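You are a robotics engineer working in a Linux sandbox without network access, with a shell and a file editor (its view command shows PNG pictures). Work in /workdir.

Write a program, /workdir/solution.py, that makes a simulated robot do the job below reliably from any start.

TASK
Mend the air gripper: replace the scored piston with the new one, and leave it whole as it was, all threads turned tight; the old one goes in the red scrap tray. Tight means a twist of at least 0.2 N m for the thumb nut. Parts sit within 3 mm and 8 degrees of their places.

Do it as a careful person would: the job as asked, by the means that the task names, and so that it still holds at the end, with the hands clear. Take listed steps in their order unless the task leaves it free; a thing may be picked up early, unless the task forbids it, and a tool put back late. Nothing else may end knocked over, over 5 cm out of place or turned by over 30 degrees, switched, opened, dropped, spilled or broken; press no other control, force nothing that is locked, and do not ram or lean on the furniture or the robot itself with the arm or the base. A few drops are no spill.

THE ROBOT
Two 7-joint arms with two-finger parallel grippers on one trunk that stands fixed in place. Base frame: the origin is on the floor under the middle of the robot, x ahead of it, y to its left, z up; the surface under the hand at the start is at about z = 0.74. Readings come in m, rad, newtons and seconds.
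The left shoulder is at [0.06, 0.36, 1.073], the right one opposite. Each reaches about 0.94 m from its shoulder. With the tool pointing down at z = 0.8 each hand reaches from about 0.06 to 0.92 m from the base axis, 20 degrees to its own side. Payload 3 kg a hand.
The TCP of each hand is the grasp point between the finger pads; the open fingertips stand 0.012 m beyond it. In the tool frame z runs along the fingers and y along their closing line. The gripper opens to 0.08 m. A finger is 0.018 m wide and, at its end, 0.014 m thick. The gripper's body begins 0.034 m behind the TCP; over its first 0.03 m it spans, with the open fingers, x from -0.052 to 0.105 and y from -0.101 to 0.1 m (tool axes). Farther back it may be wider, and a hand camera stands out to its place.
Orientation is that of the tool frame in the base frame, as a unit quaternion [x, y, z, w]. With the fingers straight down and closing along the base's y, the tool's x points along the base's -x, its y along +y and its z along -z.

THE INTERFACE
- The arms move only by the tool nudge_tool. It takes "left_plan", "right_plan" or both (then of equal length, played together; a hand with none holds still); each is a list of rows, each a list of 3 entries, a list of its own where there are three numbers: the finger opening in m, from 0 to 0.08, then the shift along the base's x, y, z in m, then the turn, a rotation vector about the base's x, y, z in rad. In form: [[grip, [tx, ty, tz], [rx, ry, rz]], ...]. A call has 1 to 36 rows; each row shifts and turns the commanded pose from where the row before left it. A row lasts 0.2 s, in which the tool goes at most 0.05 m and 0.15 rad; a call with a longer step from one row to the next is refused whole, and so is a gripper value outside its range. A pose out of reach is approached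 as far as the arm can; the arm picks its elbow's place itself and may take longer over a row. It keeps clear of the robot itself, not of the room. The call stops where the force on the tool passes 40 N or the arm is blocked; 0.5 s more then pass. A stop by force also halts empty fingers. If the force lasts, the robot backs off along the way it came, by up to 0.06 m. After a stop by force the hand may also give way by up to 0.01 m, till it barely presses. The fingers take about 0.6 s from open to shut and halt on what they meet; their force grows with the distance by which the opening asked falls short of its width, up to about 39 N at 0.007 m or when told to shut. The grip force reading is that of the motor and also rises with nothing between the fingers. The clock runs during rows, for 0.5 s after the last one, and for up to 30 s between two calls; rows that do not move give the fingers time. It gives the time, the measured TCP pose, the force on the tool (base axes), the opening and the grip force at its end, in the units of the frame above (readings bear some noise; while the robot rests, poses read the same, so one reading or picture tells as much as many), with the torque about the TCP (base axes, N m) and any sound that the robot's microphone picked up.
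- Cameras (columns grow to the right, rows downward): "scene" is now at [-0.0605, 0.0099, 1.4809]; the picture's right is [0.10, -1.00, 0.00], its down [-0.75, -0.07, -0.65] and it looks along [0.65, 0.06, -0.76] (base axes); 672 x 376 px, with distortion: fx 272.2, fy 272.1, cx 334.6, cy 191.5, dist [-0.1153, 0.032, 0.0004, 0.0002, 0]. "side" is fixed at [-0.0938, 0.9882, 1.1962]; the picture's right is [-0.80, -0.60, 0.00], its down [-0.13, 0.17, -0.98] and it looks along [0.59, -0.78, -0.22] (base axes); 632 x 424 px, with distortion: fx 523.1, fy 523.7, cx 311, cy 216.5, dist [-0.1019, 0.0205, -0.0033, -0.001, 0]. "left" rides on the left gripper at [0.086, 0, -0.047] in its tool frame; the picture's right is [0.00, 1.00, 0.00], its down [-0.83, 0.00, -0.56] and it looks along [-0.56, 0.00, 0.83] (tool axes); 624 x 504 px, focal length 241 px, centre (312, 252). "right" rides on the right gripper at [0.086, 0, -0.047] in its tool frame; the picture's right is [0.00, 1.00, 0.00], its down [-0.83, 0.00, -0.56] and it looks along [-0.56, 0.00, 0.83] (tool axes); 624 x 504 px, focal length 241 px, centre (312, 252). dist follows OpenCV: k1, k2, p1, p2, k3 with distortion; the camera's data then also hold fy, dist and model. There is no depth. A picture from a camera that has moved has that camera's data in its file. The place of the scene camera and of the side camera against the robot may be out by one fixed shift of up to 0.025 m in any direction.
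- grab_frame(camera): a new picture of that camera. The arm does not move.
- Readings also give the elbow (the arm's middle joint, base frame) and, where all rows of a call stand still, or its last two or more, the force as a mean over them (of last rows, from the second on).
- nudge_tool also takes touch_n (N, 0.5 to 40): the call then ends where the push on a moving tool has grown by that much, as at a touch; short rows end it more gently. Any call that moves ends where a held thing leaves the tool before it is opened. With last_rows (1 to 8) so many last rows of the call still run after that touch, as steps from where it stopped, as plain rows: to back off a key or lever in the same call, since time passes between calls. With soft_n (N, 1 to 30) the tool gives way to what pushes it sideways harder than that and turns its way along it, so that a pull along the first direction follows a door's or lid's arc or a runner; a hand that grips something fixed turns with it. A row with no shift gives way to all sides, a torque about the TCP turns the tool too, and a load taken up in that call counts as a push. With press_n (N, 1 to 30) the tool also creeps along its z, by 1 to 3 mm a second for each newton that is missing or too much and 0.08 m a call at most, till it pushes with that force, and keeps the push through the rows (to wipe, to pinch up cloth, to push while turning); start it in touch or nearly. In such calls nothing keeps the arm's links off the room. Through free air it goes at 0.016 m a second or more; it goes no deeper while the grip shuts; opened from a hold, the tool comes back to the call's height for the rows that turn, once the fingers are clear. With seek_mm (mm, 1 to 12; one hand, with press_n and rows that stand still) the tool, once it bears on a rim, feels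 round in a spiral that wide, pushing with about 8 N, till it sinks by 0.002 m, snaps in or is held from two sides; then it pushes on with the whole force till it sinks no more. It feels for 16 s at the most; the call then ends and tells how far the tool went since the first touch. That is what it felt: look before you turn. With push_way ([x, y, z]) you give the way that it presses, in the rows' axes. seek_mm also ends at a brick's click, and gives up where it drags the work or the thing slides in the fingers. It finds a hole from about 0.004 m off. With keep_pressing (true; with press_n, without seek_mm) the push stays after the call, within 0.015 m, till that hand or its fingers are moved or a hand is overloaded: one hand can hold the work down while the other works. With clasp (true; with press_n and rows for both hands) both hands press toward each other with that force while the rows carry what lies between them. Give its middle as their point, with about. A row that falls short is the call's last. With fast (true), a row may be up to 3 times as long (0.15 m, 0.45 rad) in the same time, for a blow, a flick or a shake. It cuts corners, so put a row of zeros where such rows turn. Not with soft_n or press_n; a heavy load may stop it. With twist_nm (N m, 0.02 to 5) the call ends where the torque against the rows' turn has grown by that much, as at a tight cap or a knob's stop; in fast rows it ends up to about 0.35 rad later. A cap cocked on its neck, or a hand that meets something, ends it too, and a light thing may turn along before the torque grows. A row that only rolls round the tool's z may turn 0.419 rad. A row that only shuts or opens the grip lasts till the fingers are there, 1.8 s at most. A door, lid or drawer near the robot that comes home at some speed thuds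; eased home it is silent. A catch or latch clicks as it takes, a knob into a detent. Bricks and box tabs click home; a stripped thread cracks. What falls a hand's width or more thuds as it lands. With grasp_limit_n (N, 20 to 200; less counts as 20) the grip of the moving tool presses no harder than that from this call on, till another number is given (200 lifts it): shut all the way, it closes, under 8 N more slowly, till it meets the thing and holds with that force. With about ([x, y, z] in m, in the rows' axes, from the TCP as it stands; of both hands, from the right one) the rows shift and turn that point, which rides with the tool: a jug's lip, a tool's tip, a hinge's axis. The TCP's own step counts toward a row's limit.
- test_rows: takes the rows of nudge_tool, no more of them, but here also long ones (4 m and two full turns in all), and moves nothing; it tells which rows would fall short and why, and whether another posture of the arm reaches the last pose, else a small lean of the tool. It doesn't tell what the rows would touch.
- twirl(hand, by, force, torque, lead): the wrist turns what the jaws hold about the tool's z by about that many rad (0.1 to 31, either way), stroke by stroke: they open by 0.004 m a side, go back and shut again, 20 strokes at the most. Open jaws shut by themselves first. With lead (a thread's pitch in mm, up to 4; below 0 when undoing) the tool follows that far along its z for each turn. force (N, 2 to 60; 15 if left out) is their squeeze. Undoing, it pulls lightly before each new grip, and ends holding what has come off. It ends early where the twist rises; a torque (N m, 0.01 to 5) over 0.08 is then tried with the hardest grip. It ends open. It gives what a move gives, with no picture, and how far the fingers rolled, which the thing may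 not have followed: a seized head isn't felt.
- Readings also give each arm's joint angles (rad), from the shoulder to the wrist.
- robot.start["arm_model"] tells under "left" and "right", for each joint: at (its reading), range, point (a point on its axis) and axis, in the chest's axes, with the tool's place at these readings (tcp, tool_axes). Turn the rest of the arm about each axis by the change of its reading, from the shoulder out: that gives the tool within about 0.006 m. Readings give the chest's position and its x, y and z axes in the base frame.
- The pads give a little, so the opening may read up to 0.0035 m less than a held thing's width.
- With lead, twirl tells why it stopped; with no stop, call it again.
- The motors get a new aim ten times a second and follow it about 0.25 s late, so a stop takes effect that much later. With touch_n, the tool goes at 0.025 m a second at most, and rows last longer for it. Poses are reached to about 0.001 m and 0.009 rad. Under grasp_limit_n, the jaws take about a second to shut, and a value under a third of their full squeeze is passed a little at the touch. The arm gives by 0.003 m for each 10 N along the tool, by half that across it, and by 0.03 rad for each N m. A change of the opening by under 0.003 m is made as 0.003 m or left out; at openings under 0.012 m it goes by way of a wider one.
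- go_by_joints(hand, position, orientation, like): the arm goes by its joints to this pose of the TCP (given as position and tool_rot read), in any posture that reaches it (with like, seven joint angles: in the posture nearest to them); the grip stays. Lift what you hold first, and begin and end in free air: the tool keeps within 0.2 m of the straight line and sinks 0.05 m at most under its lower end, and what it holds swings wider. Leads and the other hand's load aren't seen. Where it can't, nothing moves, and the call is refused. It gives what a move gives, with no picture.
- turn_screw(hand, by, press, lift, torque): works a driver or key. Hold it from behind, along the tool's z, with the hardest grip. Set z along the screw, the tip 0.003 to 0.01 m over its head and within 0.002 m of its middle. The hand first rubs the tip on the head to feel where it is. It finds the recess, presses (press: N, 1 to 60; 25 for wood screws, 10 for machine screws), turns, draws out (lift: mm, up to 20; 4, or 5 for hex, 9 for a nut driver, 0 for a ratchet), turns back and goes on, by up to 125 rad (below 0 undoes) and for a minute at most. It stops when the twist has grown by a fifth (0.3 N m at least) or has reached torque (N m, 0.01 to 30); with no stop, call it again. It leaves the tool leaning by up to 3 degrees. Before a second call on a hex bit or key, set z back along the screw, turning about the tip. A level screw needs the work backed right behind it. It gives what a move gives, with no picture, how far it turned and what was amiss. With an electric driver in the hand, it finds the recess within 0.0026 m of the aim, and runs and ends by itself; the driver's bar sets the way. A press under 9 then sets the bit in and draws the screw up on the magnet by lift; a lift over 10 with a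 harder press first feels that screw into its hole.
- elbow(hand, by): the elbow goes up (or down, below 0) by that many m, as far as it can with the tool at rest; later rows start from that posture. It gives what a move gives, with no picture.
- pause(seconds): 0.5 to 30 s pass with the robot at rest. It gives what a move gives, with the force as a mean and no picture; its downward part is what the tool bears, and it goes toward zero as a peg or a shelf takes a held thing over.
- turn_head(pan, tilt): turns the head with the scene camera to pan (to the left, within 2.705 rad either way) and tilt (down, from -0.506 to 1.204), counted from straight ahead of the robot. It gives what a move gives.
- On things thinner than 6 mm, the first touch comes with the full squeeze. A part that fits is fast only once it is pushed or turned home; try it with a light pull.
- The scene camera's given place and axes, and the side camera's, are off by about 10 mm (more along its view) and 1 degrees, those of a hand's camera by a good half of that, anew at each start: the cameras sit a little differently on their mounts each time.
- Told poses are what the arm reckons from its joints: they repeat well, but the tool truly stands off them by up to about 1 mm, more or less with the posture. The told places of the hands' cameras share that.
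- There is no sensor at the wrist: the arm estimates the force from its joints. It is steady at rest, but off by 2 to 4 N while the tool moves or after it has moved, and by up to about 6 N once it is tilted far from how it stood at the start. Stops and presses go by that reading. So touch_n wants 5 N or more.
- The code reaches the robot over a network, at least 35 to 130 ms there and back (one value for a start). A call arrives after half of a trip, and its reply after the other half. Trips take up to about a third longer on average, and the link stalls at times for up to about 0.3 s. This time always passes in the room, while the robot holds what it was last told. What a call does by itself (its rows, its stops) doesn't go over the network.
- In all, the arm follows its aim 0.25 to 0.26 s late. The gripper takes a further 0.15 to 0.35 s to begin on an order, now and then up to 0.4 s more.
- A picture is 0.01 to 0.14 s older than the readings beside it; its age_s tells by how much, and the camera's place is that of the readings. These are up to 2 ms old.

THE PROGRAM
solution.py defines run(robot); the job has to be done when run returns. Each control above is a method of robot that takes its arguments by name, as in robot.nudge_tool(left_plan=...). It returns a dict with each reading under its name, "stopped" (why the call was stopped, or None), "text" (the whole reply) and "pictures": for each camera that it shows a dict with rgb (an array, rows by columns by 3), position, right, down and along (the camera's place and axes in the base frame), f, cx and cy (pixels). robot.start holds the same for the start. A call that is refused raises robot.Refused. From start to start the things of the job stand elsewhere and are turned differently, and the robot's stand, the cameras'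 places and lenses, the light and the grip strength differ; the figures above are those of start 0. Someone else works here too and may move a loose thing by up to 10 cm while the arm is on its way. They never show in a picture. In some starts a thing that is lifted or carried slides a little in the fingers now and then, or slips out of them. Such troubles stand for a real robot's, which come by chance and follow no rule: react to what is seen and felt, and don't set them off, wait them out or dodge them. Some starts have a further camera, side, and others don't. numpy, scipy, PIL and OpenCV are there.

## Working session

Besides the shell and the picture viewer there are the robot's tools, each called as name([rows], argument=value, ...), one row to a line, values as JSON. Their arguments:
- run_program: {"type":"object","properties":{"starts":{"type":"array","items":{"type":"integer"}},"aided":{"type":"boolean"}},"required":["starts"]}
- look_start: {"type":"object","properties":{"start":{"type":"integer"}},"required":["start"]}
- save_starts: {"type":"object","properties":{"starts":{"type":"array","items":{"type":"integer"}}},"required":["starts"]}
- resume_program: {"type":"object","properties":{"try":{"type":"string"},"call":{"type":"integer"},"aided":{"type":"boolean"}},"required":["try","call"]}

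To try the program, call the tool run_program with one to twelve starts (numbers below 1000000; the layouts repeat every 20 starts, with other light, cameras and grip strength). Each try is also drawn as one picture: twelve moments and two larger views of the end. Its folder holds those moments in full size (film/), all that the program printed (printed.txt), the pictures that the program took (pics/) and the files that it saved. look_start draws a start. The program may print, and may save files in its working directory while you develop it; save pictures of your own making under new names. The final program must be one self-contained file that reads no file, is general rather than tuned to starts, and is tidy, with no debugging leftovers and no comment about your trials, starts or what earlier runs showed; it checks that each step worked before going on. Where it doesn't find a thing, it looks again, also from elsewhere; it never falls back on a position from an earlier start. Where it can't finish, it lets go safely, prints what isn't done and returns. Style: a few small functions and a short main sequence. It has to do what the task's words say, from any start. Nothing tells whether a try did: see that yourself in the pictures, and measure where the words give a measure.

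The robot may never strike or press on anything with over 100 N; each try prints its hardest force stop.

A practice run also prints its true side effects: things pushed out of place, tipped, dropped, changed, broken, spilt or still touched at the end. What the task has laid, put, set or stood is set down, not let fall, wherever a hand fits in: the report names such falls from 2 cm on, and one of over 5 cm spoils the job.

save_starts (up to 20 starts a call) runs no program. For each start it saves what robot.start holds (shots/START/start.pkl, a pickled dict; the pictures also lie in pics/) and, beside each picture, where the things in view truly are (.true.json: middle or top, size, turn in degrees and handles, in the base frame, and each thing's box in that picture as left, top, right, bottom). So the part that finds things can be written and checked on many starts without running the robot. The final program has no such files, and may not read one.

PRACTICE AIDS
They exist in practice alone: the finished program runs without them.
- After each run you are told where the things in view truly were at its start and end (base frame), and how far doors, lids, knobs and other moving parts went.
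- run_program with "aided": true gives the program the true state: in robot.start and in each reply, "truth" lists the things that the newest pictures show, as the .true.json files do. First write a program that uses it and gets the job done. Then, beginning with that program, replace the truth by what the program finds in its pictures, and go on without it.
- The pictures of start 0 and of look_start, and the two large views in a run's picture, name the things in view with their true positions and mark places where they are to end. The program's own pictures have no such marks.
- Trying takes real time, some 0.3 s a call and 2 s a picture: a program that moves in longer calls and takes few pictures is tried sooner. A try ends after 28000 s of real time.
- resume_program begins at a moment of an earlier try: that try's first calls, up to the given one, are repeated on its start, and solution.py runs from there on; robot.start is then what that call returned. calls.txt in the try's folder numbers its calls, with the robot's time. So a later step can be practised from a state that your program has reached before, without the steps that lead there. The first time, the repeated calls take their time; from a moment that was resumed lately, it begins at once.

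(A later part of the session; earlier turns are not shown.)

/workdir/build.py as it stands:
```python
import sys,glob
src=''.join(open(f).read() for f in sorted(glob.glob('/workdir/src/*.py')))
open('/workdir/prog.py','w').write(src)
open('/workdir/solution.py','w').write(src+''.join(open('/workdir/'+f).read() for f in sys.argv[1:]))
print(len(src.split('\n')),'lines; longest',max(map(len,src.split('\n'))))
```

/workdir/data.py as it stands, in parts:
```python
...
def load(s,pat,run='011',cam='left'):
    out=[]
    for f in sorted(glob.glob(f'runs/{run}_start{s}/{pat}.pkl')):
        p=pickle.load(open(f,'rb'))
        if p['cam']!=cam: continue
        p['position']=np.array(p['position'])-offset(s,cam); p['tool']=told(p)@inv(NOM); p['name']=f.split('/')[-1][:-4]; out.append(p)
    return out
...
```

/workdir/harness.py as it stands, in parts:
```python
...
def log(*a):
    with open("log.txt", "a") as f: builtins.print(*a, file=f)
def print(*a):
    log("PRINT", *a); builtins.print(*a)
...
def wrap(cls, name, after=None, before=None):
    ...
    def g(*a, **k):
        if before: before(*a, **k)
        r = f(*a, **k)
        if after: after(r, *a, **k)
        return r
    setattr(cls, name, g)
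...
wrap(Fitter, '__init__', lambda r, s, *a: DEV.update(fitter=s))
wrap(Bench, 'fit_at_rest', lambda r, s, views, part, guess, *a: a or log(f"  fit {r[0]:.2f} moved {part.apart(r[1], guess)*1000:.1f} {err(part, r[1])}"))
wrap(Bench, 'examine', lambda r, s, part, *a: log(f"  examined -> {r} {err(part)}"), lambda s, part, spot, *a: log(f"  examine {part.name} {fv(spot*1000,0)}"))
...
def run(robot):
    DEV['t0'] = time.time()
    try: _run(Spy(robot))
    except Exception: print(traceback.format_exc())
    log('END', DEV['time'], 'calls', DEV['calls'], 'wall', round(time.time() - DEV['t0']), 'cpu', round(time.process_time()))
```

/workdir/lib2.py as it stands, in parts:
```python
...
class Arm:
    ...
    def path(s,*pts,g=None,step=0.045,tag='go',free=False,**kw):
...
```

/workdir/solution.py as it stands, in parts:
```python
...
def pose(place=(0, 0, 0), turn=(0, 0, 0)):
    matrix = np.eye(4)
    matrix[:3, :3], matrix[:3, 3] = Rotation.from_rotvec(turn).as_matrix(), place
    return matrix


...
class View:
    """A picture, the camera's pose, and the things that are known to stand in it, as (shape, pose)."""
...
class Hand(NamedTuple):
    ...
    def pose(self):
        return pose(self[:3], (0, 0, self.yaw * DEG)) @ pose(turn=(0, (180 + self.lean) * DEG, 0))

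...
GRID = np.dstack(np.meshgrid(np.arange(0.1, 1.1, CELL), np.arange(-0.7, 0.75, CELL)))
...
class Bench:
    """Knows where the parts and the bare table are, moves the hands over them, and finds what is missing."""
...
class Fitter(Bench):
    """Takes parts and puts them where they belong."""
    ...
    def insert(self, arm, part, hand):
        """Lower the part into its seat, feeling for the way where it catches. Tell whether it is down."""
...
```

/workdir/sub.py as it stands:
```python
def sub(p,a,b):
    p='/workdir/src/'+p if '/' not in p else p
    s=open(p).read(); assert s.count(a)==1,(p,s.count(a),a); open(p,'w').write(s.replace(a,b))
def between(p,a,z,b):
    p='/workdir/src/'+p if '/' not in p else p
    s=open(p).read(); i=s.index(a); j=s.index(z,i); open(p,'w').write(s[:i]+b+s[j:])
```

run_program(starts=[20,21,22,23,24,25,26,27,28,29,30,31], aided=true)

```text
start 20: the program ran to its end; ended at 26 s after 21 calls; force stops 0; side effects: none; picture: runs/016_start20/film.png
truly, at the start (base frame, m): new piston middle [0.652, 0.164, 0.77], turned 118.0 degrees; guide plate middle [0.57, 0.15, 0.813], turned -90.0 degrees; brass wedge middle [0.57, 0.15, 0.82], turned -90.0 degrees; gripper jaw middle [0.57, 0.119, 0.847], turned -90.0 degrees; gripper jaw middle [0.57, 0.18, 0.847], turned 90.0 degrees; cover plate middle [0.57, 0.15, 0.834], turned -90.0 degrees; thumb nut middle [0.57, 0.22, 0.848], turned -90.0 degrees; thumb nut middle [0.57, 0.08, 0.848], turned -90.0 degrees; scrap top [0.56, -0.19, 0.744], turned -90.0 degrees; red scrap tray middle [0.56, -0.19, 0.757], turned -90.0 degrees; leaflet middle [0.83, 0.179, 0.873], turned -78.0 degrees
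truly, at the end (base frame, m): new piston middle [0.652, 0.164, 0.77], turned 118.0 degrees; guide plate middle [0.57, 0.15, 0.813], turned -90.0 degrees; brass wedge middle [0.57, 0.15, 0.82], turned -90.0 degrees; gripper jaw middle [0.57, 0.119, 0.847], turned -90.0 degrees; gripper jaw middle [0.57, 0.18, 0.847], turned 90.0 degrees; cover plate middle [0.57, 0.15, 0.834], turned -90.0 degrees; thumb nut middle [0.57, 0.22, 0.848], turned -90.0 degrees; thumb nut middle [0.57, 0.08, 0.848], turned -90.0 degrees; scrap top [0.56, -0.19, 0.744], turned -90.0 degrees; leaflet middle [0.83, 0.179, 0.873], turned -78.0 degrees; red scrap tray middle [0.56, -0.19, 0.757], turned -90.0 degrees
Traceback (most recent call last):
  File "solution.py", line 936, in run
    try: _run(Spy(robot))
         ~~~~^^^^^^^^^^^^
  File "solution.py", line 860, in run
    fitter.find(part, views)
    ~~~~~~~~~~~^^^^^^^^^^^^^
  File "solution.py", line 905, in g
    r = f(*a, **k)
  File "solution.py", line 552, in find
    if self.examine(part, spot):
       ~~~~~~~~~~~~^^^^^^^^^^^^
  File "solution.py", line 905, in g
    r = f(*a, **k)
  File "solution.py", line 542, in examine
    match, place = self.fit_anyhow(views, part, spot, expected)
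                   ~~~~~~~~~~~~~~~^^^^^^^^^^^^^^^^^^^^^^^^^^^^^
  File "solution.py", line 905, in g
    r = f(*a, **k)
  File "solution.py", line 533, in fit_anyhow
    return match, self.fit_at_rest(views, part, part.settled(place), blurs=FINE[2:])[1]
                  ~~~~~~~~~~~~~~~~^^^^^^^^^^^^^^^^^^^^^^^^^^^^^^^^^^^^^^^^^^^^^^^^^^
  File "solution.py", line 906, in g
    if after: after(r, *a, **k)
              ~~~~~^^^^^^^^^^^^
TypeError: <lambda>() got an unexpected keyword argument 'blurs'

start 21: the program ran to its end; ended at 27 s after 21 calls; force stops 0; side effects: none; picture: runs/016_start21/film.png
truly, at the start (base frame, m): new piston middle [0.608, 0.26, 0.77], turned -168.0 degrees; guide plate middle [0.62, 0.1, 0.813], turned -90.0 degrees; brass wedge middle [0.62, 0.1, 0.82], turned -90.0 degrees; gripper jaw middle [0.62, 0.069, 0.847], turned -90.0 degrees; gripper jaw middle [0.62, 0.131, 0.847], turned 90.0 degrees; cover plate middle [0.62, 0.1, 0.834], turned -90.0 degrees; thumb nut middle [0.62, 0.17, 0.848], turned -90.0 degrees; thumb nut middle [0.62, 0.03, 0.848], turned -90.0 degrees; scrap top [0.61, -0.24, 0.744], turned -90.0 degrees; red scrap tray middle [0.61, -0.24, 0.757], turned -90.0 degrees; leaflet middle [0.836, 0.09, 0.873], turned -80.0 degrees
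truly, at the end (base frame, m): new piston middle [0.608, 0.26, 0.77], turned -168.0 degrees; guide plate middle [0.62, 0.1, 0.813], turned -90.0 degrees; brass wedge middle [0.62, 0.1, 0.82], turned -90.0 degrees; gripper jaw middle [0.62, 0.069, 0.847], turned -90.0 degrees; gripper jaw middle [0.62, 0.131, 0.847], turned 90.0 degrees; cover plate middle [0.62, 0.1, 0.834], turned -90.0 degrees; thumb nut middle [0.62, 0.17, 0.848], turned -90.0 degrees; thumb nut middle [0.62, 0.03, 0.848], turned -90.0 degrees; scrap top [0.61, -0.24, 0.744], turned -90.0 degrees; leaflet middle [0.836, 0.09, 0.873], turned -80.0 degrees; red scrap tray middle [0.61, -0.24, 0.757], turned -90.0 degrees
Traceback (most recent call last):
  File "solution.py", line 936, in run
    try: _run(Spy(robot))
         ~~~~^^^^^^^^^^^^
  File "solution.py", line 860, in run
    fitter.find(part, views)
    ~~~~~~~~~~~^^^^^^^^^^^^^
  File "solution.py", line 905, in g
    r = f(*a, **k)
  File "solution.py", line 552, in find
    if self.examine(part, spot):
       ~~~~~~~~~~~~^^^^^^^^^^^^
  File "solution.py", line 905, in g
    r = f(*a, **k)
  File "solution.py", line 542, in examine
    match, place = self.fit_anyhow(views, part, spot, expected)
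                   ~~~~~~~~~~~~~~~^^^^^^^^^^^^^^^^^^^^^^^^^^^^^
  File "solution.py", line 905, in g
    r = f(*a, **k)
  File "solution.py", line 533, in fit_anyhow
    return match, self.fit_at_rest(views, part, part.settled(place), blurs=FINE[2:])[1]
                  ~~~~~~~~~~~~~~~~^^^^^^^^^^^^^^^^^^^^^^^^^^^^^^^^^^^^^^^^^^^^^^^^^^
  File "solution.py", line 906, in g
    if after: after(r, *a, **k)
              ~~~~~^^^^^^^^^^^^
TypeError: <lambda>() got an unexpected keyword argument 'blurs'

start 22: the program ran to its end; ended at 27 s after 21 calls; force stops 0; side effects: none; picture: runs/016_start22/film.png
truly, at the start (base frame, m): new piston middle [0.527, 0.127, 0.77], turned -173.0 degrees; guide plate middle [0.67, 0.15, 0.813], turned -90.0 degrees; brass wedge middle [0.67, 0.15, 0.82], turned -90.0 degrees; gripper jaw middle [0.67, 0.119, 0.847], turned -90.0 degrees; gripper jaw middle [0.67, 0.181, 0.847], turned 90.0 degrees; cover plate middle [0.67, 0.15, 0.834], turned -90.0 degrees; thumb nut middle [0.67, 0.22, 0.848], turned -90.0 degrees; thumb nut middle [0.67, 0.08, 0.848], turned -90.0 degrees; scrap top [0.66, -0.19, 0.744], turned -90.0 degrees; red scrap tray middle [0.66, -0.19, 0.757], turned -90.0 degrees
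truly, at the end (base frame, m): new piston middle [0.527, 0.127, 0.77], turned -173.0 degrees; guide plate middle [0.67, 0.15, 0.813], turned -90.0 degrees; brass wedge middle [0.67, 0.15, 0.82], turned -90.0 degrees; gripper jaw middle [0.67, 0.119, 0.847], turned -90.0 degrees; gripper jaw middle [0.67, 0.181, 0.847], turned 90.0 degrees; cover plate middle [0.67, 0.15, 0.834], turned -90.0 degrees; thumb nut middle [0.67, 0.22, 0.848], turned -90.0 degrees; thumb nut middle [0.67, 0.08, 0.848], turned -90.0 degrees; scrap top [0.66, -0.19, 0.744], turned -90.0 degrees; leaflet middle [0.959, 0.246, 0.873], turned -87.0 degrees; red scrap tray middle [0.66, -0.19, 0.757], turned -90.0 degrees
Traceback (most recent call last):
  File "solution.py", line 936, in run
    try: _run(Spy(robot))
         ~~~~^^^^^^^^^^^^
  File "solution.py", line 860, in run
    fitter.find(part, views)
    ~~~~~~~~~~~^^^^^^^^^^^^^
  File "solution.py", line 905, in g
    r = f(*a, **k)
  File "solution.py", line 552, in find
    if self.examine(part, spot):
       ~~~~~~~~~~~~^^^^^^^^^^^^
  File "solution.py", line 905, in g
    r = f(*a, **k)
  File "solution.py", line 542, in examine
    match, place = self.fit_anyhow(views, part, spot, expected)
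                   ~~~~~~~~~~~~~~~^^^^^^^^^^^^^^^^^^^^^^^^^^^^^
  File "solution.py", line 905, in g
    r = f(*a, **k)
  File "solution.py", line 533, in fit_anyhow
    return match, self.fit_at_rest(views, part, part.settled(place), blurs=FINE[2:])[1]
                  ~~~~~~~~~~~~~~~~^^^^^^^^^^^^^^^^^^^^^^^^^^^^^^^^^^^^^^^^^^^^^^^^^^
  File "solution.py", line 906, in g
    if after: after(r, *a, **k)
              ~~~~~^^^^^^^^^^^^
TypeError: <lambda>() got an unexpected keyword argument 'blurs'

start 23: the program ran to its end; ended at 26 s after 21 calls; force stops 0; side effects: none; picture: runs/016_start23/film.png
truly, at the start (base frame, m): new piston middle [0.436, 0.134, 0.77], turned 161.0 degrees; guide plate middle [0.57, 0.15, 0.813], turned -90.0 degrees; brass wedge middle [0.57, 0.15, 0.82], turned -90.0 degrees; gripper jaw middle [0.57, 0.119, 0.847], turned -90.0 degrees; gripper jaw middle [0.57, 0.181, 0.847], turned 90.0 degrees; cover plate middle [0.57, 0.15, 0.834], turned -90.0 degrees; thumb nut middle [0.57, 0.22, 0.848], turned -90.0 degrees; thumb nut middle [0.57, 0.08, 0.848], turned -90.0 degrees; scrap top [0.56, -0.19, 0.744], turned -90.0 degrees; leaflet middle [0.805, 0.254, 0.873], turned -108.0 degrees; red scrap tray middle [0.56, -0.19, 0.757], turned -90.0 degrees
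truly, at the end (base frame, m): new piston middle [0.436, 0.134, 0.77], turned 161.0 degrees; guide plate middle [0.57, 0.15, 0.813], turned -90.0 degrees; brass wedge middle [0.57, 0.15, 0.82], turned -90.0 degrees; gripper jaw middle [0.57, 0.119, 0.847], turned -90.0 degrees; gripper jaw middle [0.57, 0.181, 0.847], turned 90.0 degrees; cover plate middle [0.57, 0.15, 0.834], turned -90.0 degrees; thumb nut middle [0.57, 0.22, 0.848], turned -90.0 degrees; thumb nut middle [0.57, 0.08, 0.848], turned -90.0 degrees; scrap top [0.56, -0.19, 0.744], turned -90.0 degrees; leaflet middle [0.805, 0.254, 0.873], turned -108.0 degrees; red scrap tray middle [0.56, -0.19, 0.757], turned -90.0 degrees
Traceback (most recent call last):
  File "solution.py", line 936, in run
    try: _run(Spy(robot))
         ~~~~^^^^^^^^^^^^
  File "solution.py", line 860, in run
    fitter.find(part, views)
    ~~~~~~~~~~~^^^^^^^^^^^^^
  File "solution.py", line 905, in g
    r = f(*a, **k)
  File "solution.py", line 552, in find
    if self.examine(part, spot):
       ~~~~~~~~~~~~^^^^^^^^^^^^
  File "solution.py", line 905, in g
    r = f(*a, **k)
  File "solution.py", line 542, in examine
    match, place = self.fit_anyhow(views, part, spot, expected)
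                   ~~~~~~~~~~~~~~~^^^^^^^^^^^^^^^^^^^^^^^^^^^^^
  File "solution.py", line 905, in g
    r = f(*a, **k)
  File "solution.py", line 533, in fit_anyhow
    return match, self.fit_at_rest(views, part, part.settled(place), blurs=FINE[2:])[1]
                  ~~~~~~~~~~~~~~~~^^^^^^^^^^^^^^^^^^^^^^^^^^^^^^^^^^^^^^^^^^^^^^^^^^
  File "solution.py", line 906, in g
    if after: after(r, *a, **k)
              ~~~~~^^^^^^^^^^^^
TypeError: <lambda>() got an unexpected keyword argument 'blurs'

start 24: the program ran to its end; ended at 25 s after 21 calls; force stops 0; side effects: none; picture: runs/016_start24/film.png
truly, at the start (base frame, m): new piston middle [0.571, 0.425, 0.77], turned 139.0 degrees; guide plate middle [0.67, 0.15, 0.813], turned -90.0 degrees; brass wedge middle [0.67, 0.15, 0.82], turned -90.0 degrees; gripper jaw middle [0.67, 0.119, 0.847], turned -90.0 degrees; gripper jaw middle [0.67, 0.181, 0.847], turned 90.0 degrees; cover plate middle [0.67, 0.15, 0.834], turned -90.0 degrees; thumb nut middle [0.67, 0.22, 0.848], turned -90.0 degrees; thumb nut middle [0.67, 0.08, 0.848], turned -90.0 degrees; scrap top [0.66, -0.19, 0.744], turned -90.0 degrees
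truly, at the end (base frame, m): new piston middle [0.571, 0.425, 0.77], turned 139.0 degrees; guide plate middle [0.67, 0.15, 0.813], turned -90.0 degrees; brass wedge middle [0.67, 0.15, 0.82], turned -90.0 degrees; gripper jaw middle [0.67, 0.119, 0.847], turned -90.0 degrees; gripper jaw middle [0.67, 0.181, 0.847], turned 90.0 degrees; cover plate middle [0.67, 0.15, 0.834], turned -90.0 degrees; thumb nut middle [0.67, 0.22, 0.848], turned -90.0 degrees; thumb nut middle [0.67, 0.08, 0.848], turned -90.0 degrees; scrap top [0.66, -0.19, 0.744], turned -90.0 degrees; leaflet middle [0.918, 0.154, 0.873], turned -101.0 degrees; red scrap tray middle [0.66, -0.19, 0.757], turned -90.0 degrees
Traceback (most recent call last):
  File "solution.py", line 936, in run
    try: _run(Spy(robot))
         ~~~~^^^^^^^^^^^^
  File "solution.py", line 860, in run
    fitter.find(part, views)
    ~~~~~~~~~~~^^^^^^^^^^^^^
  File "solution.py", line 905, in g
    r = f(*a, **k)
  File "solution.py", line 552, in find
    if self.examine(part, spot):
       ~~~~~~~~~~~~^^^^^^^^^^^^
  File "solution.py", line 905, in g
    r = f(*a, **k)
  File "solution.py", line 542, in examine
    match, place = self.fit_anyhow(views, part, spot, expected)
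                   ~~~~~~~~~~~~~~~^^^^^^^^^^^^^^^^^^^^^^^^^^^^^
  File "solution.py", line 905, in g
    r = f(*a, **k)
  File "solution.py", line 533, in fit_anyhow
    return match, self.fit_at_rest(views, part, part.settled(place), blurs=FINE[2:])[1]
                  ~~~~~~~~~~~~~~~~^^^^^^^^^^^^^^^^^^^^^^^^^^^^^^^^^^^^^^^^^^^^^^^^^^
  File "solution.py", line 906, in g
    if after: after(r, *a, **k)
              ~~~~~^^^^^^^^^^^^
TypeError: <lambda>() got an unexpected keyword argument 'blurs'

start 25: the program ran to its end; ended at 25 s after 21 calls; force stops 0; side effects: none; picture: runs/016_start25/film.png
truly, at the start (base frame, m): new piston middle [0.617, 0.152, 0.77], turned -157.0 degrees; guide plate middle [0.62, 0.0, 0.813], turned -90.0 degrees; brass wedge middle [0.62, 0.0, 0.82], turned -90.0 degrees; gripper jaw middle [0.62, -0.031, 0.847], turned -90.0 degrees; gripper jaw middle [0.62, 0.03, 0.847], turned 90.0 degrees; cover plate middle [0.62, 0.0, 0.834], turned -90.0 degrees; thumb nut middle [0.62, 0.07, 0.848], turned -90.0 degrees; thumb nut middle [0.62, -0.07, 0.848], turned -90.0 degrees; scrap top [0.61, -0.34, 0.744], turned -90.0 degrees; red scrap tray middle [0.61, -0.34, 0.757], turned -90.0 degrees
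truly, at the end (base frame, m): new piston middle [0.617, 0.152, 0.77], turned -157.0 degrees; guide plate middle [0.62, 0.0, 0.813], turned -90.0 degrees; brass wedge middle [0.62, 0.0, 0.82], turned -90.0 degrees; gripper jaw middle [0.62, -0.031, 0.847], turned -90.0 degrees; gripper jaw middle [0.62, 0.03, 0.847], turned 90.0 degrees; cover plate middle [0.62, 0.0, 0.834], turned -90.0 degrees; thumb nut middle [0.62, 0.07, 0.848], turned -90.0 degrees; thumb nut middle [0.62, -0.07, 0.848], turned -90.0 degrees; scrap top [0.61, -0.34, 0.744], turned -90.0 degrees; leaflet middle [0.888, 0.06, 0.873], turned -89.0 degrees; red scrap tray middle [0.61, -0.34, 0.757], turned -90.0 degrees
Traceback (most recent call last):
  File "solution.py", line 936, in run
    try: _run(Spy(robot))
         ~~~~^^^^^^^^^^^^
  File "solution.py", line 860, in run
    fitter.find(part, views)
    ~~~~~~~~~~~^^^^^^^^^^^^^
  File "solution.py", line 905, in g
    r = f(*a, **k)
  File "solution.py", line 552, in find
    if self.examine(part, spot):
       ~~~~~~~~~~~~^^^^^^^^^^^^
  File "solution.py", line 905, in g
    r = f(*a, **k)
  File "solution.py", line 542, in examine
    match, place = self.fit_anyhow(views, part, spot, expected)
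                   ~~~~~~~~~~~~~~~^^^^^^^^^^^^^^^^^^^^^^^^^^^^^
  File "solution.py", line 905, in g
    r = f(*a, **k)
  File "solution.py", line 533, in fit_anyhow
    return match, self.fit_at_rest(views, part, part.settled(place), blurs=FINE[2:])[1]
                  ~~~~~~~~~~~~~~~~^^^^^^^^^^^^^^^^^^^^^^^^^^^^^^^^^^^^^^^^^^^^^^^^^^
  File "solution.py", line 906, in g
    if after: after(r, *a, **k)
              ~~~~~^^^^^^^^^^^^
TypeError: <lambda>() got an unexpected keyword argument 'blurs'

start 26: the program ran to its end; ended at 24 s after 21 calls; force stops 0; side effects: none; picture: runs/016_start26/film.png
truly, at the start (base frame, m): new piston middle [0.439, 0.031, 0.77], turned -68.0 degrees; guide plate middle [0.62, -0.05, 0.813], turned -90.0 degrees; brass wedge middle [0.62, -0.05, 0.82], turned -90.0 degrees; gripper jaw middle [0.62, -0.081, 0.847], turned -90.0 degrees; gripper jaw middle [0.62, -0.02, 0.847], turned 90.0 degrees; cover plate middle [0.62, -0.05, 0.834], turned -90.0 degrees; thumb nut middle [0.62, 0.02, 0.848], turned -90.0 degrees; thumb nut middle [0.62, -0.12, 0.848], turned -90.0 degrees; scrap top [0.61, -0.39, 0.744], turned -90.0 degrees; red scrap tray middle [0.61, -0.39, 0.757], turned -90.0 degrees
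truly, at the end (base frame, m): new piston middle [0.439, 0.031, 0.77], turned -68.0 degrees; guide plate middle [0.62, -0.05, 0.813], turned -90.0 degrees; brass wedge middle [0.62, -0.05, 0.82], turned -90.0 degrees; gripper jaw middle [0.62, -0.081, 0.847], turned -90.0 degrees; gripper jaw middle [0.62, -0.02, 0.847], turned 90.0 degrees; cover plate middle [0.62, -0.05, 0.834], turned -90.0 degrees; thumb nut middle [0.62, 0.02, 0.848], turned -90.0 degrees; thumb nut middle [0.62, -0.12, 0.848], turned -90.0 degrees; scrap top [0.61, -0.39, 0.744], turned -90.0 degrees; leaflet middle [0.787, -0.041, 0.873], turned -87.0 degrees; red scrap tray middle [0.61, -0.39, 0.757], turned -90.0 degrees
Traceback (most recent call last):
  File "solution.py", line 936, in run
    try: _run(Spy(robot))
         ~~~~^^^^^^^^^^^^
  File "solution.py", line 860, in run
    fitter.find(part, views)
    ~~~~~~~~~~~^^^^^^^^^^^^^
  File "solution.py", line 905, in g
    r = f(*a, **k)
  File "solution.py", line 552, in find
    if self.examine(part, spot):
       ~~~~~~~~~~~~^^^^^^^^^^^^
  File "solution.py", line 905, in g
    r = f(*a, **k)
  File "solution.py", line 542, in examine
    match, place = self.fit_anyhow(views, part, spot, expected)
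                   ~~~~~~~~~~~~~~~^^^^^^^^^^^^^^^^^^^^^^^^^^^^^
  File "solution.py", line 905, in g
    r = f(*a, **k)
  File "solution.py", line 533, in fit_anyhow
    return match, self.fit_at_rest(views, part, part.settled(place), blurs=FINE[2:])[1]
                  ~~~~~~~~~~~~~~~~^^^^^^^^^^^^^^^^^^^^^^^^^^^^^^^^^^^^^^^^^^^^^^^^^^
  File "solution.py", line 906, in g
    if after: after(r, *a, **k)
              ~~~~~^^^^^^^^^^^^
TypeError: <lambda>() got an unexpected keyword argument 'blurs'

start 27: the program ran to its end; ended at 26 s after 21 calls; force stops 0; side effects: none; picture: runs/016_start27/film.png
truly, at the start (base frame, m): new piston middle [0.475, 0.202, 0.77], turned -138.0 degrees; guide plate middle [0.62, 0.05, 0.813], turned -90.0 degrees; brass wedge middle [0.62, 0.05, 0.82], turned -90.0 degrees; gripper jaw middle [0.62, 0.019, 0.847], turned -90.0 degrees; gripper jaw middle [0.62, 0.08, 0.847], turned 90.0 degrees; cover plate middle [0.62, 0.05, 0.834], turned -90.0 degrees; thumb nut middle [0.62, 0.12, 0.848], turned -90.0 degrees; thumb nut middle [0.62, -0.02, 0.848], turned -90.0 degrees; scrap top [0.61, -0.29, 0.744], turned -90.0 degrees; red scrap tray middle [0.61, -0.29, 0.757], turned -90.0 degrees
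truly, at the end (base frame, m): new piston middle [0.475, 0.202, 0.77], turned -138.0 degrees; guide plate middle [0.62, 0.05, 0.813], turned -90.0 degrees; brass wedge middle [0.62, 0.05, 0.82], turned -90.0 degrees; gripper jaw middle [0.62, 0.019, 0.847], turned -90.0 degrees; gripper jaw middle [0.62, 0.08, 0.847], turned 90.0 degrees; cover plate middle [0.62, 0.05, 0.834], turned -90.0 degrees; thumb nut middle [0.62, 0.12, 0.848], turned -90.0 degrees; thumb nut middle [0.62, -0.02, 0.848], turned -90.0 degrees; scrap top [0.61, -0.29, 0.744], turned -90.0 degrees; leaflet middle [0.907, 0.174, 0.873], turned -79.0 degrees; red scrap tray middle [0.61, -0.29, 0.757], turned -90.0 degrees
Traceback (most recent call last):
  File "solution.py", line 936, in run
    try: _run(Spy(robot))
         ~~~~^^^^^^^^^^^^
  File "solution.py", line 860, in run
    fitter.find(part, views)
    ~~~~~~~~~~~^^^^^^^^^^^^^
  File "solution.py", line 905, in g
    r = f(*a, **k)
  File "solution.py", line 552, in find
    if self.examine(part, spot):
       ~~~~~~~~~~~~^^^^^^^^^^^^
  File "solution.py", line 905, in g
    r = f(*a, **k)
  File "solution.py", line 542, in examine
    match, place = self.fit_anyhow(views, part, spot, expected)
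                   ~~~~~~~~~~~~~~~^^^^^^^^^^^^^^^^^^^^^^^^^^^^^
  File "solution.py", line 905, in g
    r = f(*a, **k)
  File "solution.py", line 533, in fit_anyhow
    return match, self.fit_at_rest(views, part, part.settled(place), blurs=FINE[2:])[1]
                  ~~~~~~~~~~~~~~~~^^^^^^^^^^^^^^^^^^^^^^^^^^^^^^^^^^^^^^^^^^^^^^^^^^
  File "solution.py", line 906, in g
    if after: after(r, *a, **k)
              ~~~~~^^^^^^^^^^^^
TypeError: <lambda>() got an unexpected keyword argument 'blurs'

start 28: the program ran to its end; ended at 25 s after 21 calls; force stops 0; side effects: none; picture: runs/016_start28/film.png
truly, at the start (base frame, m): new piston middle [0.31, 0.248, 0.77], turned 90.0 degrees; guide plate middle [0.57, 0.0, 0.813], turned -90.0 degrees; brass wedge middle [0.57, 0.0, 0.82], turned -90.0 degrees; gripper jaw middle [0.57, -0.031, 0.847], turned -90.0 degrees; gripper jaw middle [0.57, 0.03, 0.847], turned 90.0 degrees; cover plate middle [0.57, 0.0, 0.834], turned -90.0 degrees; thumb nut middle [0.57, 0.07, 0.848], turned -90.0 degrees; thumb nut middle [0.57, -0.07, 0.848], turned -90.0 degrees; scrap top [0.56, -0.34, 0.744], turned -90.0 degrees; red scrap tray middle [0.56, -0.34, 0.757], turned -90.0 degrees; leaflet middle [0.809, 0.095, 0.873], turned -74.0 degrees
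truly, at the end (base frame, m): new piston middle [0.31, 0.248, 0.77], turned 90.0 degrees; guide plate middle [0.57, 0.0, 0.813], turned -90.0 degrees; brass wedge middle [0.57, 0.0, 0.82], turned -90.0 degrees; gripper jaw middle [0.57, -0.031, 0.847], turned -90.0 degrees; gripper jaw middle [0.57, 0.03, 0.847], turned 90.0 degrees; cover plate middle [0.57, 0.0, 0.834], turned -90.0 degrees; thumb nut middle [0.57, 0.07, 0.848], turned -90.0 degrees; thumb nut middle [0.57, -0.07, 0.848], turned -90.0 degrees; scrap top [0.56, -0.34, 0.744], turned -90.0 degrees; leaflet middle [0.809, 0.095, 0.873], turned -74.0 degrees; red scrap tray middle [0.56, -0.34, 0.757], turned -90.0 degrees
Traceback (most recent call last):
  File "solution.py", line 936, in run
    try: _run(Spy(robot))
         ~~~~^^^^^^^^^^^^
  File "solution.py", line 860, in run
    fitter.find(part, views)
    ~~~~~~~~~~~^^^^^^^^^^^^^
  File "solution.py", line 905, in g
    r = f(*a, **k)
  File "solution.py", line 552, in find
    if self.examine(part, spot):
       ~~~~~~~~~~~~^^^^^^^^^^^^
  File "solution.py", line 905, in g
    r = f(*a, **k)
  File "solution.py", line 542, in examine
    match, place = self.fit_anyhow(views, part, spot, expected)
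                   ~~~~~~~~~~~~~~~^^^^^^^^^^^^^^^^^^^^^^^^^^^^^
  File "solution.py", line 905, in g
    r = f(*a, **k)
  File "solution.py", line 533, in fit_anyhow
    return match, self.fit_at_rest(views, part, part.settled(place), blurs=FINE[2:])[1]
                  ~~~~~~~~~~~~~~~~^^^^^^^^^^^^^^^^^^^^^^^^^^^^^^^^^^^^^^^^^^^^^^^^^^
  File "solution.py", line 906, in g
    if after: after(r, *a, **k)
              ~~~~~^^^^^^^^^^^^
TypeError: <lambda>() got an unexpected keyword argument 'blurs'

start 29: the program ran to its end; ended at 27 s after 21 calls; force stops 0; side effects: none; picture: runs/016_start29/film.png
truly, at the start (base frame, m): new piston middle [0.408, 0.084, 0.77], turned -4.0 degrees; guide plate middle [0.57, 0.05, 0.813], turned -90.0 degrees; brass wedge middle [0.57, 0.05, 0.82], turned -90.0 degrees; gripper jaw middle [0.57, 0.019, 0.847], turned -90.0 degrees; gripper jaw middle [0.57, 0.08, 0.847], turned 90.0 degrees; cover plate middle [0.57, 0.05, 0.834], turned -90.0 degrees; thumb nut middle [0.57, 0.12, 0.848], turned -90.0 degrees; thumb nut middle [0.57, -0.02, 0.848], turned -90.0 degrees; scrap top [0.56, -0.29, 0.744], turned -90.0 degrees; red scrap tray middle [0.56, -0.29, 0.757], turned -90.0 degrees; leaflet middle [0.811, 0.14, 0.873], turned -78.0 degrees
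truly, at the end (base frame, m): new piston middle [0.408, 0.084, 0.77], turned -4.0 degrees; guide plate middle [0.57, 0.05, 0.813], turned -90.0 degrees; brass wedge middle [0.57, 0.05, 0.82], turned -90.0 degrees; gripper jaw middle [0.57, 0.019, 0.847], turned -90.0 degrees; gripper jaw middle [0.57, 0.08, 0.847], turned 90.0 degrees; cover plate middle [0.57, 0.05, 0.834], turned -90.0 degrees; thumb nut middle [0.57, 0.12, 0.848], turned -90.0 degrees; thumb nut middle [0.57, -0.02, 0.848], turned -90.0 degrees; scrap top [0.56, -0.29, 0.744], turned -90.0 degrees; leaflet middle [0.811, 0.14, 0.873], turned -78.0 degrees; red scrap tray middle [0.56, -0.29, 0.757], turned -90.0 degrees
Traceback (most recent call last):
  File "solution.py", line 936, in run
    try: _run(Spy(robot))
         ~~~~^^^^^^^^^^^^
  File "solution.py", line 860, in run
    fitter.find(part, views)
    ~~~~~~~~~~~^^^^^^^^^^^^^
  File "solution.py", line 905, in g
    r = f(*a, **k)
  File "solution.py", line 552, in find
    if self.examine(part, spot):
       ~~~~~~~~~~~~^^^^^^^^^^^^
  File "solution.py", line 905, in g
    r = f(*a, **k)
  File "solution.py", line 542, in examine
    match, place = self.fit_anyhow(views, part, spot, expected)
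                   ~~~~~~~~~~~~~~~^^^^^^^^^^^^^^^^^^^^^^^^^^^^^
  File "solution.py", line 905, in g
    r = f(*a, **k)
  File "solution.py", line 533, in fit_anyhow
    return match, self.fit_at_rest(views, part, part.settled(place), blurs=FINE[2:])[1]
                  ~~~~~~~~~~~~~~~~^^^^^^^^^^^^^^^^^^^^^^^^^^^^^^^^^^^^^^^^^^^^^^^^^^
  File "solution.py", line 906, in g
    if after: after(r, *a, **k)
              ~~~~~^^^^^^^^^^^^
TypeError: <lambda>() got an unexpected keyword argument 'blurs'

start 30: the program ran to its end; ended at 25 s after 21 calls; force stops 0; side effects: none; picture: runs/016_start30/film.png
truly, at the start (base frame, m): new piston middle [0.572, 0.385, 0.77], turned -122.0 degrees; guide plate middle [0.57, 0.1, 0.813], turned -90.0 degrees; brass wedge middle [0.57, 0.1, 0.82], turned -90.0 degrees; gripper jaw middle [0.57, 0.069, 0.847], turned -90.0 degrees; gripper jaw middle [0.57, 0.13, 0.847], turned 90.0 degrees; cover plate middle [0.57, 0.1, 0.834], turned -90.0 degrees; thumb nut middle [0.57, 0.17, 0.848], turned -90.0 degrees; thumb nut middle [0.57, 0.03, 0.848], turned -90.0 degrees; scrap top [0.56, -0.24, 0.744], turned -90.0 degrees; red scrap tray middle [0.56, -0.24, 0.757], turned -90.0 degrees
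truly, at the end (base frame, m): new piston middle [0.572, 0.385, 0.77], turned -122.0 degrees; guide plate middle [0.57, 0.1, 0.813], turned -90.0 degrees; brass wedge middle [0.57, 0.1, 0.82], turned -90.0 degrees; gripper jaw middle [0.57, 0.069, 0.847], turned -90.0 degrees; gripper jaw middle [0.57, 0.13, 0.847], turned 90.0 degrees; cover plate middle [0.57, 0.1, 0.834], turned -90.0 degrees; thumb nut middle [0.57, 0.17, 0.848], turned -90.0 degrees; thumb nut middle [0.57, 0.03, 0.848], turned -90.0 degrees; scrap top [0.56, -0.24, 0.744], turned -90.0 degrees; leaflet middle [0.867, 0.204, 0.873], turned -88.0 degrees; red scrap tray middle [0.56, -0.24, 0.757], turned -90.0 degrees
Traceback (most recent call last):
  File "solution.py", line 936, in run
    try: _run(Spy(robot))
         ~~~~^^^^^^^^^^^^
  File "solution.py", line 860, in run
    fitter.find(part, views)
    ~~~~~~~~~~~^^^^^^^^^^^^^
  File "solution.py", line 905, in g
    r = f(*a, **k)
  File "solution.py", line 552, in find
    if self.examine(part, spot):
       ~~~~~~~~~~~~^^^^^^^^^^^^
  File "solution.py", line 905, in g
    r = f(*a, **k)
  File "solution.py", line 542, in examine
    match, place = self.fit_anyhow(views, part, spot, expected)
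                   ~~~~~~~~~~~~~~~^^^^^^^^^^^^^^^^^^^^^^^^^^^^^
  File "solution.py", line 905, in g
    r = f(*a, **k)
  File "solution.py", line 533, in fit_anyhow
    return match, self.fit_at_rest(views, part, part.settled(place), blurs=FINE[2:])[1]
                  ~~~~~~~~~~~~~~~~^^^^^^^^^^^^^^^^^^^^^^^^^^^^^^^^^^^^^^^^^^^^^^^^^^
  File "solution.py", line 906, in g
    if after: after(r, *a, **k)
              ~~~~~^^^^^^^^^^^^
TypeError: <lambda>() got an unexpected keyword argument 'blurs'

start 31: the program ran to its end; ended at 28 s after 21 calls; force stops 0; side effects: none; picture: runs/016_start31/film.png
truly, at the start (base frame, m): new piston middle [0.512, 0.195, 0.77], turned -114.0 degrees; guide plate middle [0.57, 0.05, 0.813], turned -90.0 degrees; brass wedge middle [0.57, 0.05, 0.82], turned -90.0 degrees; gripper jaw middle [0.57, 0.019, 0.847], turned -90.0 degrees; gripper jaw middle [0.57, 0.08, 0.847], turned 90.0 degrees; cover plate middle [0.57, 0.05, 0.834], turned -90.0 degrees; thumb nut middle [0.57, 0.12, 0.848], turned -90.0 degrees; thumb nut middle [0.57, -0.02, 0.848], turned -90.0 degrees; scrap top [0.56, -0.29, 0.744], turned -90.0 degrees; red scrap tray middle [0.56, -0.29, 0.757], turned -90.0 degrees; leaflet middle [0.86, 0.032, 0.873], turned -105.0 degrees
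truly, at the end (base frame, m): new piston middle [0.512, 0.195, 0.77], turned -114.0 degrees; guide plate middle [0.57, 0.05, 0.813], turned -90.0 degrees; brass wedge middle [0.57, 0.05, 0.82], turned -90.0 degrees; gripper jaw middle [0.57, 0.019, 0.847], turned -90.0 degrees; gripper jaw middle [0.57, 0.08, 0.847], turned 90.0 degrees; cover plate middle [0.57, 0.05, 0.834], turned -90.0 degrees; thumb nut middle [0.57, 0.12, 0.848], turned -90.0 degrees; thumb nut middle [0.57, -0.02, 0.848], turned -90.0 degrees; scrap top [0.56, -0.29, 0.744], turned -90.0 degrees; leaflet middle [0.86, 0.032, 0.873], turned -105.0 degrees; red scrap tray middle [0.56, -0.29, 0.757], turned -90.0 degrees
Traceback (most recent call last):
  File "solution.py", line 936, in run
    try: _run(Spy(robot))
         ~~~~^^^^^^^^^^^^
  File "solution.py", line 860, in run
    fitter.find(part, views)
    ~~~~~~~~~~~^^^^^^^^^^^^^
  File "solution.py", line 905, in g
    r = f(*a, **k)
  File "solution.py", line 552, in find
    if self.examine(part, spot):
       ~~~~~~~~~~~~^^^^^^^^^^^^
  File "solution.py", line 905, in g
    r = f(*a, **k)
  File "solution.py", line 542, in examine
    match, place = self.fit_anyhow(views, part, spot, expected)
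                   ~~~~~~~~~~~~~~~^^^^^^^^^^^^^^^^^^^^^^^^^^^^^
  File "solution.py", line 905, in g
    r = f(*a, **k)
  File "solution.py", line 533, in fit_anyhow
    return match, self.fit_at_rest(views, part, part.settled(place), blurs=FINE[2:])[1]
                  ~~~~~~~~~~~~~~~~^^^^^^^^^^^^^^^^^^^^^^^^^^^^^^^^^^^^^^^^^^^^^^^^^^
  File "solution.py", line 906, in g
    if after: after(r, *a, **k)
              ~~~~~^^^^^^^^^^^^
TypeError: <lambda>() got an unexpected keyword argument 'blurs'
```

```bash
cd /workdir && python3 - <<'EOF'
from sub import *
sub('/workdir/harness.py','''        if before: before(*a, **k)
        r = f(*a, **k)
        if after: after(r, *a, **k)
''','''        try: before and before(*a, **k)
        except Exception as e: log('HOOK', name, repr(e))
        r = f(*a, **k)
        try: after and after(r, *a, **k)
        except Exception as e: log('HOOK', name, repr(e))
''')
sub('/workdir/harness.py','lambda r, s, views, part, guess, *a: a or log','lambda r, s, views, part, guess, *a, **k: a or log')
sub('/workdir/harness.py','except Exception: print(traceback.format_exc())','except Exception as e: log(traceback.format_exc()); print("CRASH", repr(e))')
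EOF
python3 build.py harness.py; cat > mock2.py <<'EOF'
import os,pickle,sys,numpy as np
sys.path.insert(0,'/workdir'); os.makedirs('/tmp/mk',exist_ok=True); os.chdir('/tmp/mk'); os.system('rm -f /tmp/mk/*')
import solution as S
from scipy.spatial.transform import Rotation as Ro
class Robot:
    Refused=RuntimeError
    def __init__(s):
        s.start=pickle.load(open('/workdir/shots/15/start.pkl','rb')); s.r=dict(s.start); s.r['stopped']=None; s.r['text']=''; s.n=0; s.tw=0
    def nudge_tool(s,**k):
        s.r=dict(s.r); s.r['stopped']=None
        for side in ('left','right'):
            rows=k.get(side+'_plan',[]); assert len(rows)<=36
            for g,t,w in rows:
                assert 0<=g<=0.08 and np.linalg.norm(t)<=0.05 and (np.linalg.norm(w)<=0.15 or np.linalg.norm(w)<=0.4191 and np.hypot(*w[:2])<0.02),(g,t,w)
                s.r[side+'_position']=np.add(s.r[side+'_position'],t); s.r[side+'_tool_rot']=(Ro.from_rotvec(w)*Ro.from_quat(s.r[side+'_tool_rot'])).as_quat()
                s.r[side+'_finger_gap']=g or 0.02; s.r[side+'_gripper_force']=0 if g else 40; s.r[side+'_moment']=[0,0,0.4]
        if 'twist_nm' in k: s.r['stopped']='twist'
        s.r['time']+=1; return s.r
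    def pause(s,**k): return s.r
    def grab_frame(s,camera): return dict(s.r,pictures=s.start['pictures'])
    def test_rows(s,**k): return dict(text='every row is in reach')
S._fit=lambda *a,**k:(np.eye(4),0.9)
P={'air gripper':(0.57,0.05,0.74),'scrap tray':(0.56,-0.29,0.74),'new piston':(0.42,0.057,0.74)}
oa=S.Bench.fit_anyhow
def anyhow(s,views,part,spot,g):
    oa(s,views,part,spot,g); return 0.9,S.pose(P[part.name])
S.Bench.fit_anyhow=anyhow
def look(s,arm): s.bare=(S.GRID[...,0]<0.75)&(S.GRID[...,0]>0.15); return arm.look()
S.Bench.look=look
S.View.filled=lambda *a:0.9
S.Fitter.comes_off=lambda s,arm: not getattr(s,'up',0)
ob=S.build_up
def bu(f,k): f.up=1; ob(f,k)
S.build_up=bu
S.run(Robot())
EOF
timeout 500 python3 mock2.py; grep -v '^    \. \|^   pic\|  fit\|  examine' /tmp/mk/log.txt | cut -c1-150 | head -90
```

```text
869 lines; longest 119
The air gripper is not mended: the new piston is not in its place.
 find air gripper
  anyhow 0.90 air gripper at [303 -85 834] h0 t0
 find scrap tray
  anyhow 0.90 scrap tray at [753 -443 758] h0 t0
 find new piston
  anyhow 0.90 new piston at [568 190 770] h0 t0
BRING thumb nut -> None t=12.0 c39 wall=1
  hold ok 1.44 vs 1.44 by 0.0 thumb nut at [560 210 761] h48 t0
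  lowered ok short -10.0
BRING thumb nut -> None t=24.0 c67 wall=1
  hold ok 1.44 vs 1.44 by 0.0 thumb nut at [470 -90 761] h48 t0
  lowered ok short -10.0
before [570.0 50.0 740.0] 0.00
TRUE_UP [570.0 50.0 740.0] 0.00 n=[1, 1]
BRING cover plate -> None t=36.0 c95 wall=2
  hold ok 1.44 vs 1.44 by 0.0 cover plate at [470 184 754] h-0 t0
  lowered ok short -10.0
BRING jaw -> None t=47.0 c122 wall=2
  hold ok 1.44 vs 1.44 by 0.0 jaw at [420 -4 789] h-0 t0
  lowered ok short -10.0
BRING jaw -> None t=58.0 c149 wall=3
  hold ok 1.44 vs 1.44 by 0.0 jaw at [420 -66 789] h180 t0
  lowered ok short -10.0
BRING guide plate -> None t=69.0 c176 wall=3
  hold ok 1.44 vs 1.44 by 0.0 guide plate at [350 120 767] h-0 t0
  lowered ok short -10.0
BRING scored piston -> scrap tray t=80.0 c203 wall=4
  hold ok 1.44 vs 1.44 by 0.0 scored piston at [560 -290 784] h-0 t0
  lowered ok short -10.0
BRING new piston -> air gripper t=98.0 c249 wall=4
  hold ok 1.44 vs 1.44 by 0.0 new piston at [570 50 836] h-0 t0
  lowered ok short -3.0
  hold ok 1.44 vs 1.44 by 0.0 new piston at [570 50 836] h-0 t0
  lowered ok short -3.0
  hold ok 1.44 vs 1.44 by 0.0 new piston at [570 50 836] h-0 t0
  lowered ok short -3.0
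  hold ok 1.44 vs 1.44 by 0.0 new piston at [570 50 836] h-0 t0
  lowered ok short -3.0
  hold ok 1.44 vs 1.44 by 0.0 new piston at [570 50 836] h-0 t0
  lowered ok short -3.0
  hold ok 1.44 vs 1.44 by 0.0 new piston at [570 50 836] h-0 t0
  lowered ok short -3.0
  hold ok 1.44 vs 1.44 by 0.0 new piston at [570 50 836] h-0 t0
  lowered ok short -3.0
  hold ok 1.44 vs 1.44 by 0.0 new piston at [570 50 836] h-0 t0
  lowered ok short -3.0
PRINT The air gripper is not mended: the new piston is not in its place.
END 173.0 calls 404 wall 6 cpu 7
```

```bash
cd /workdir && sed -i "s/        if 'twist_nm' in k:/        if k.get('touch_n')==6 and len(k.get('left_plan') or k.get('right_plan'))<35: s.r['stopped']='touch'; s.r['left_position']=s.r['left_position']+[0,0,0.003]\n        if 'twist_nm' in k:/" mock2.py && timeout 500 python3 mock2.py; grep -v '^    \. \|^   pic\|  fit\|  examine' /tmp/mk/log.txt | cut -c1-150 | sed -n '/BRING new/,$p' | head -50; grep -c HOOK /tmp/mk/log.txt
```

```text
BRING new piston -> air gripper t=98.0 c249 wall=4
  hold ok 1.44 vs 1.44 by 0.0 new piston at [570 50 836] h-0 t0
  lowered ok short 0.1
BRING guide plate -> air gripper t=110.0 c277 wall=5
  hold ok 1.44 vs 1.44 by 0.0 guide plate at [570 50 877] h-0 t0
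  lowered ok short 0.0
BRING wedge -> air gripper t=122.0 c305 wall=5
BRING jaw -> air gripper t=124.0 c313 wall=5
  hold ok 1.44 vs 1.44 by 0.0 jaw at [570 20 879] h180 t0
  lowered ok short 0.0
BRING jaw -> air gripper t=135.0 c340 wall=5
  hold ok 1.44 vs 1.44 by 0.0 jaw at [570 80 879] h-0 t0
  lowered ok short 0.0
BRING cover plate -> air gripper t=146.0 c367 wall=6
  hold ok 1.44 vs 1.44 by 0.0 cover plate at [570 50 900] h-0 t0
  lowered ok short 0.0
BRING thumb nut -> air gripper t=158.0 c395 wall=6
  hold ok 1.44 vs 1.44 by 0.0 thumb nut at [570 -20 871] h-0 t0
  lowered ok short 0.0
  tighten True
BRING thumb nut -> air gripper t=182.0 c435 wall=6
  hold ok 1.44 vs 1.44 by 0.0 thumb nut at [570 120 871] h-0 t0
  lowered ok short 0.0
  tighten True
END 208.0 calls 477 wall 7 cpu 8
0
```

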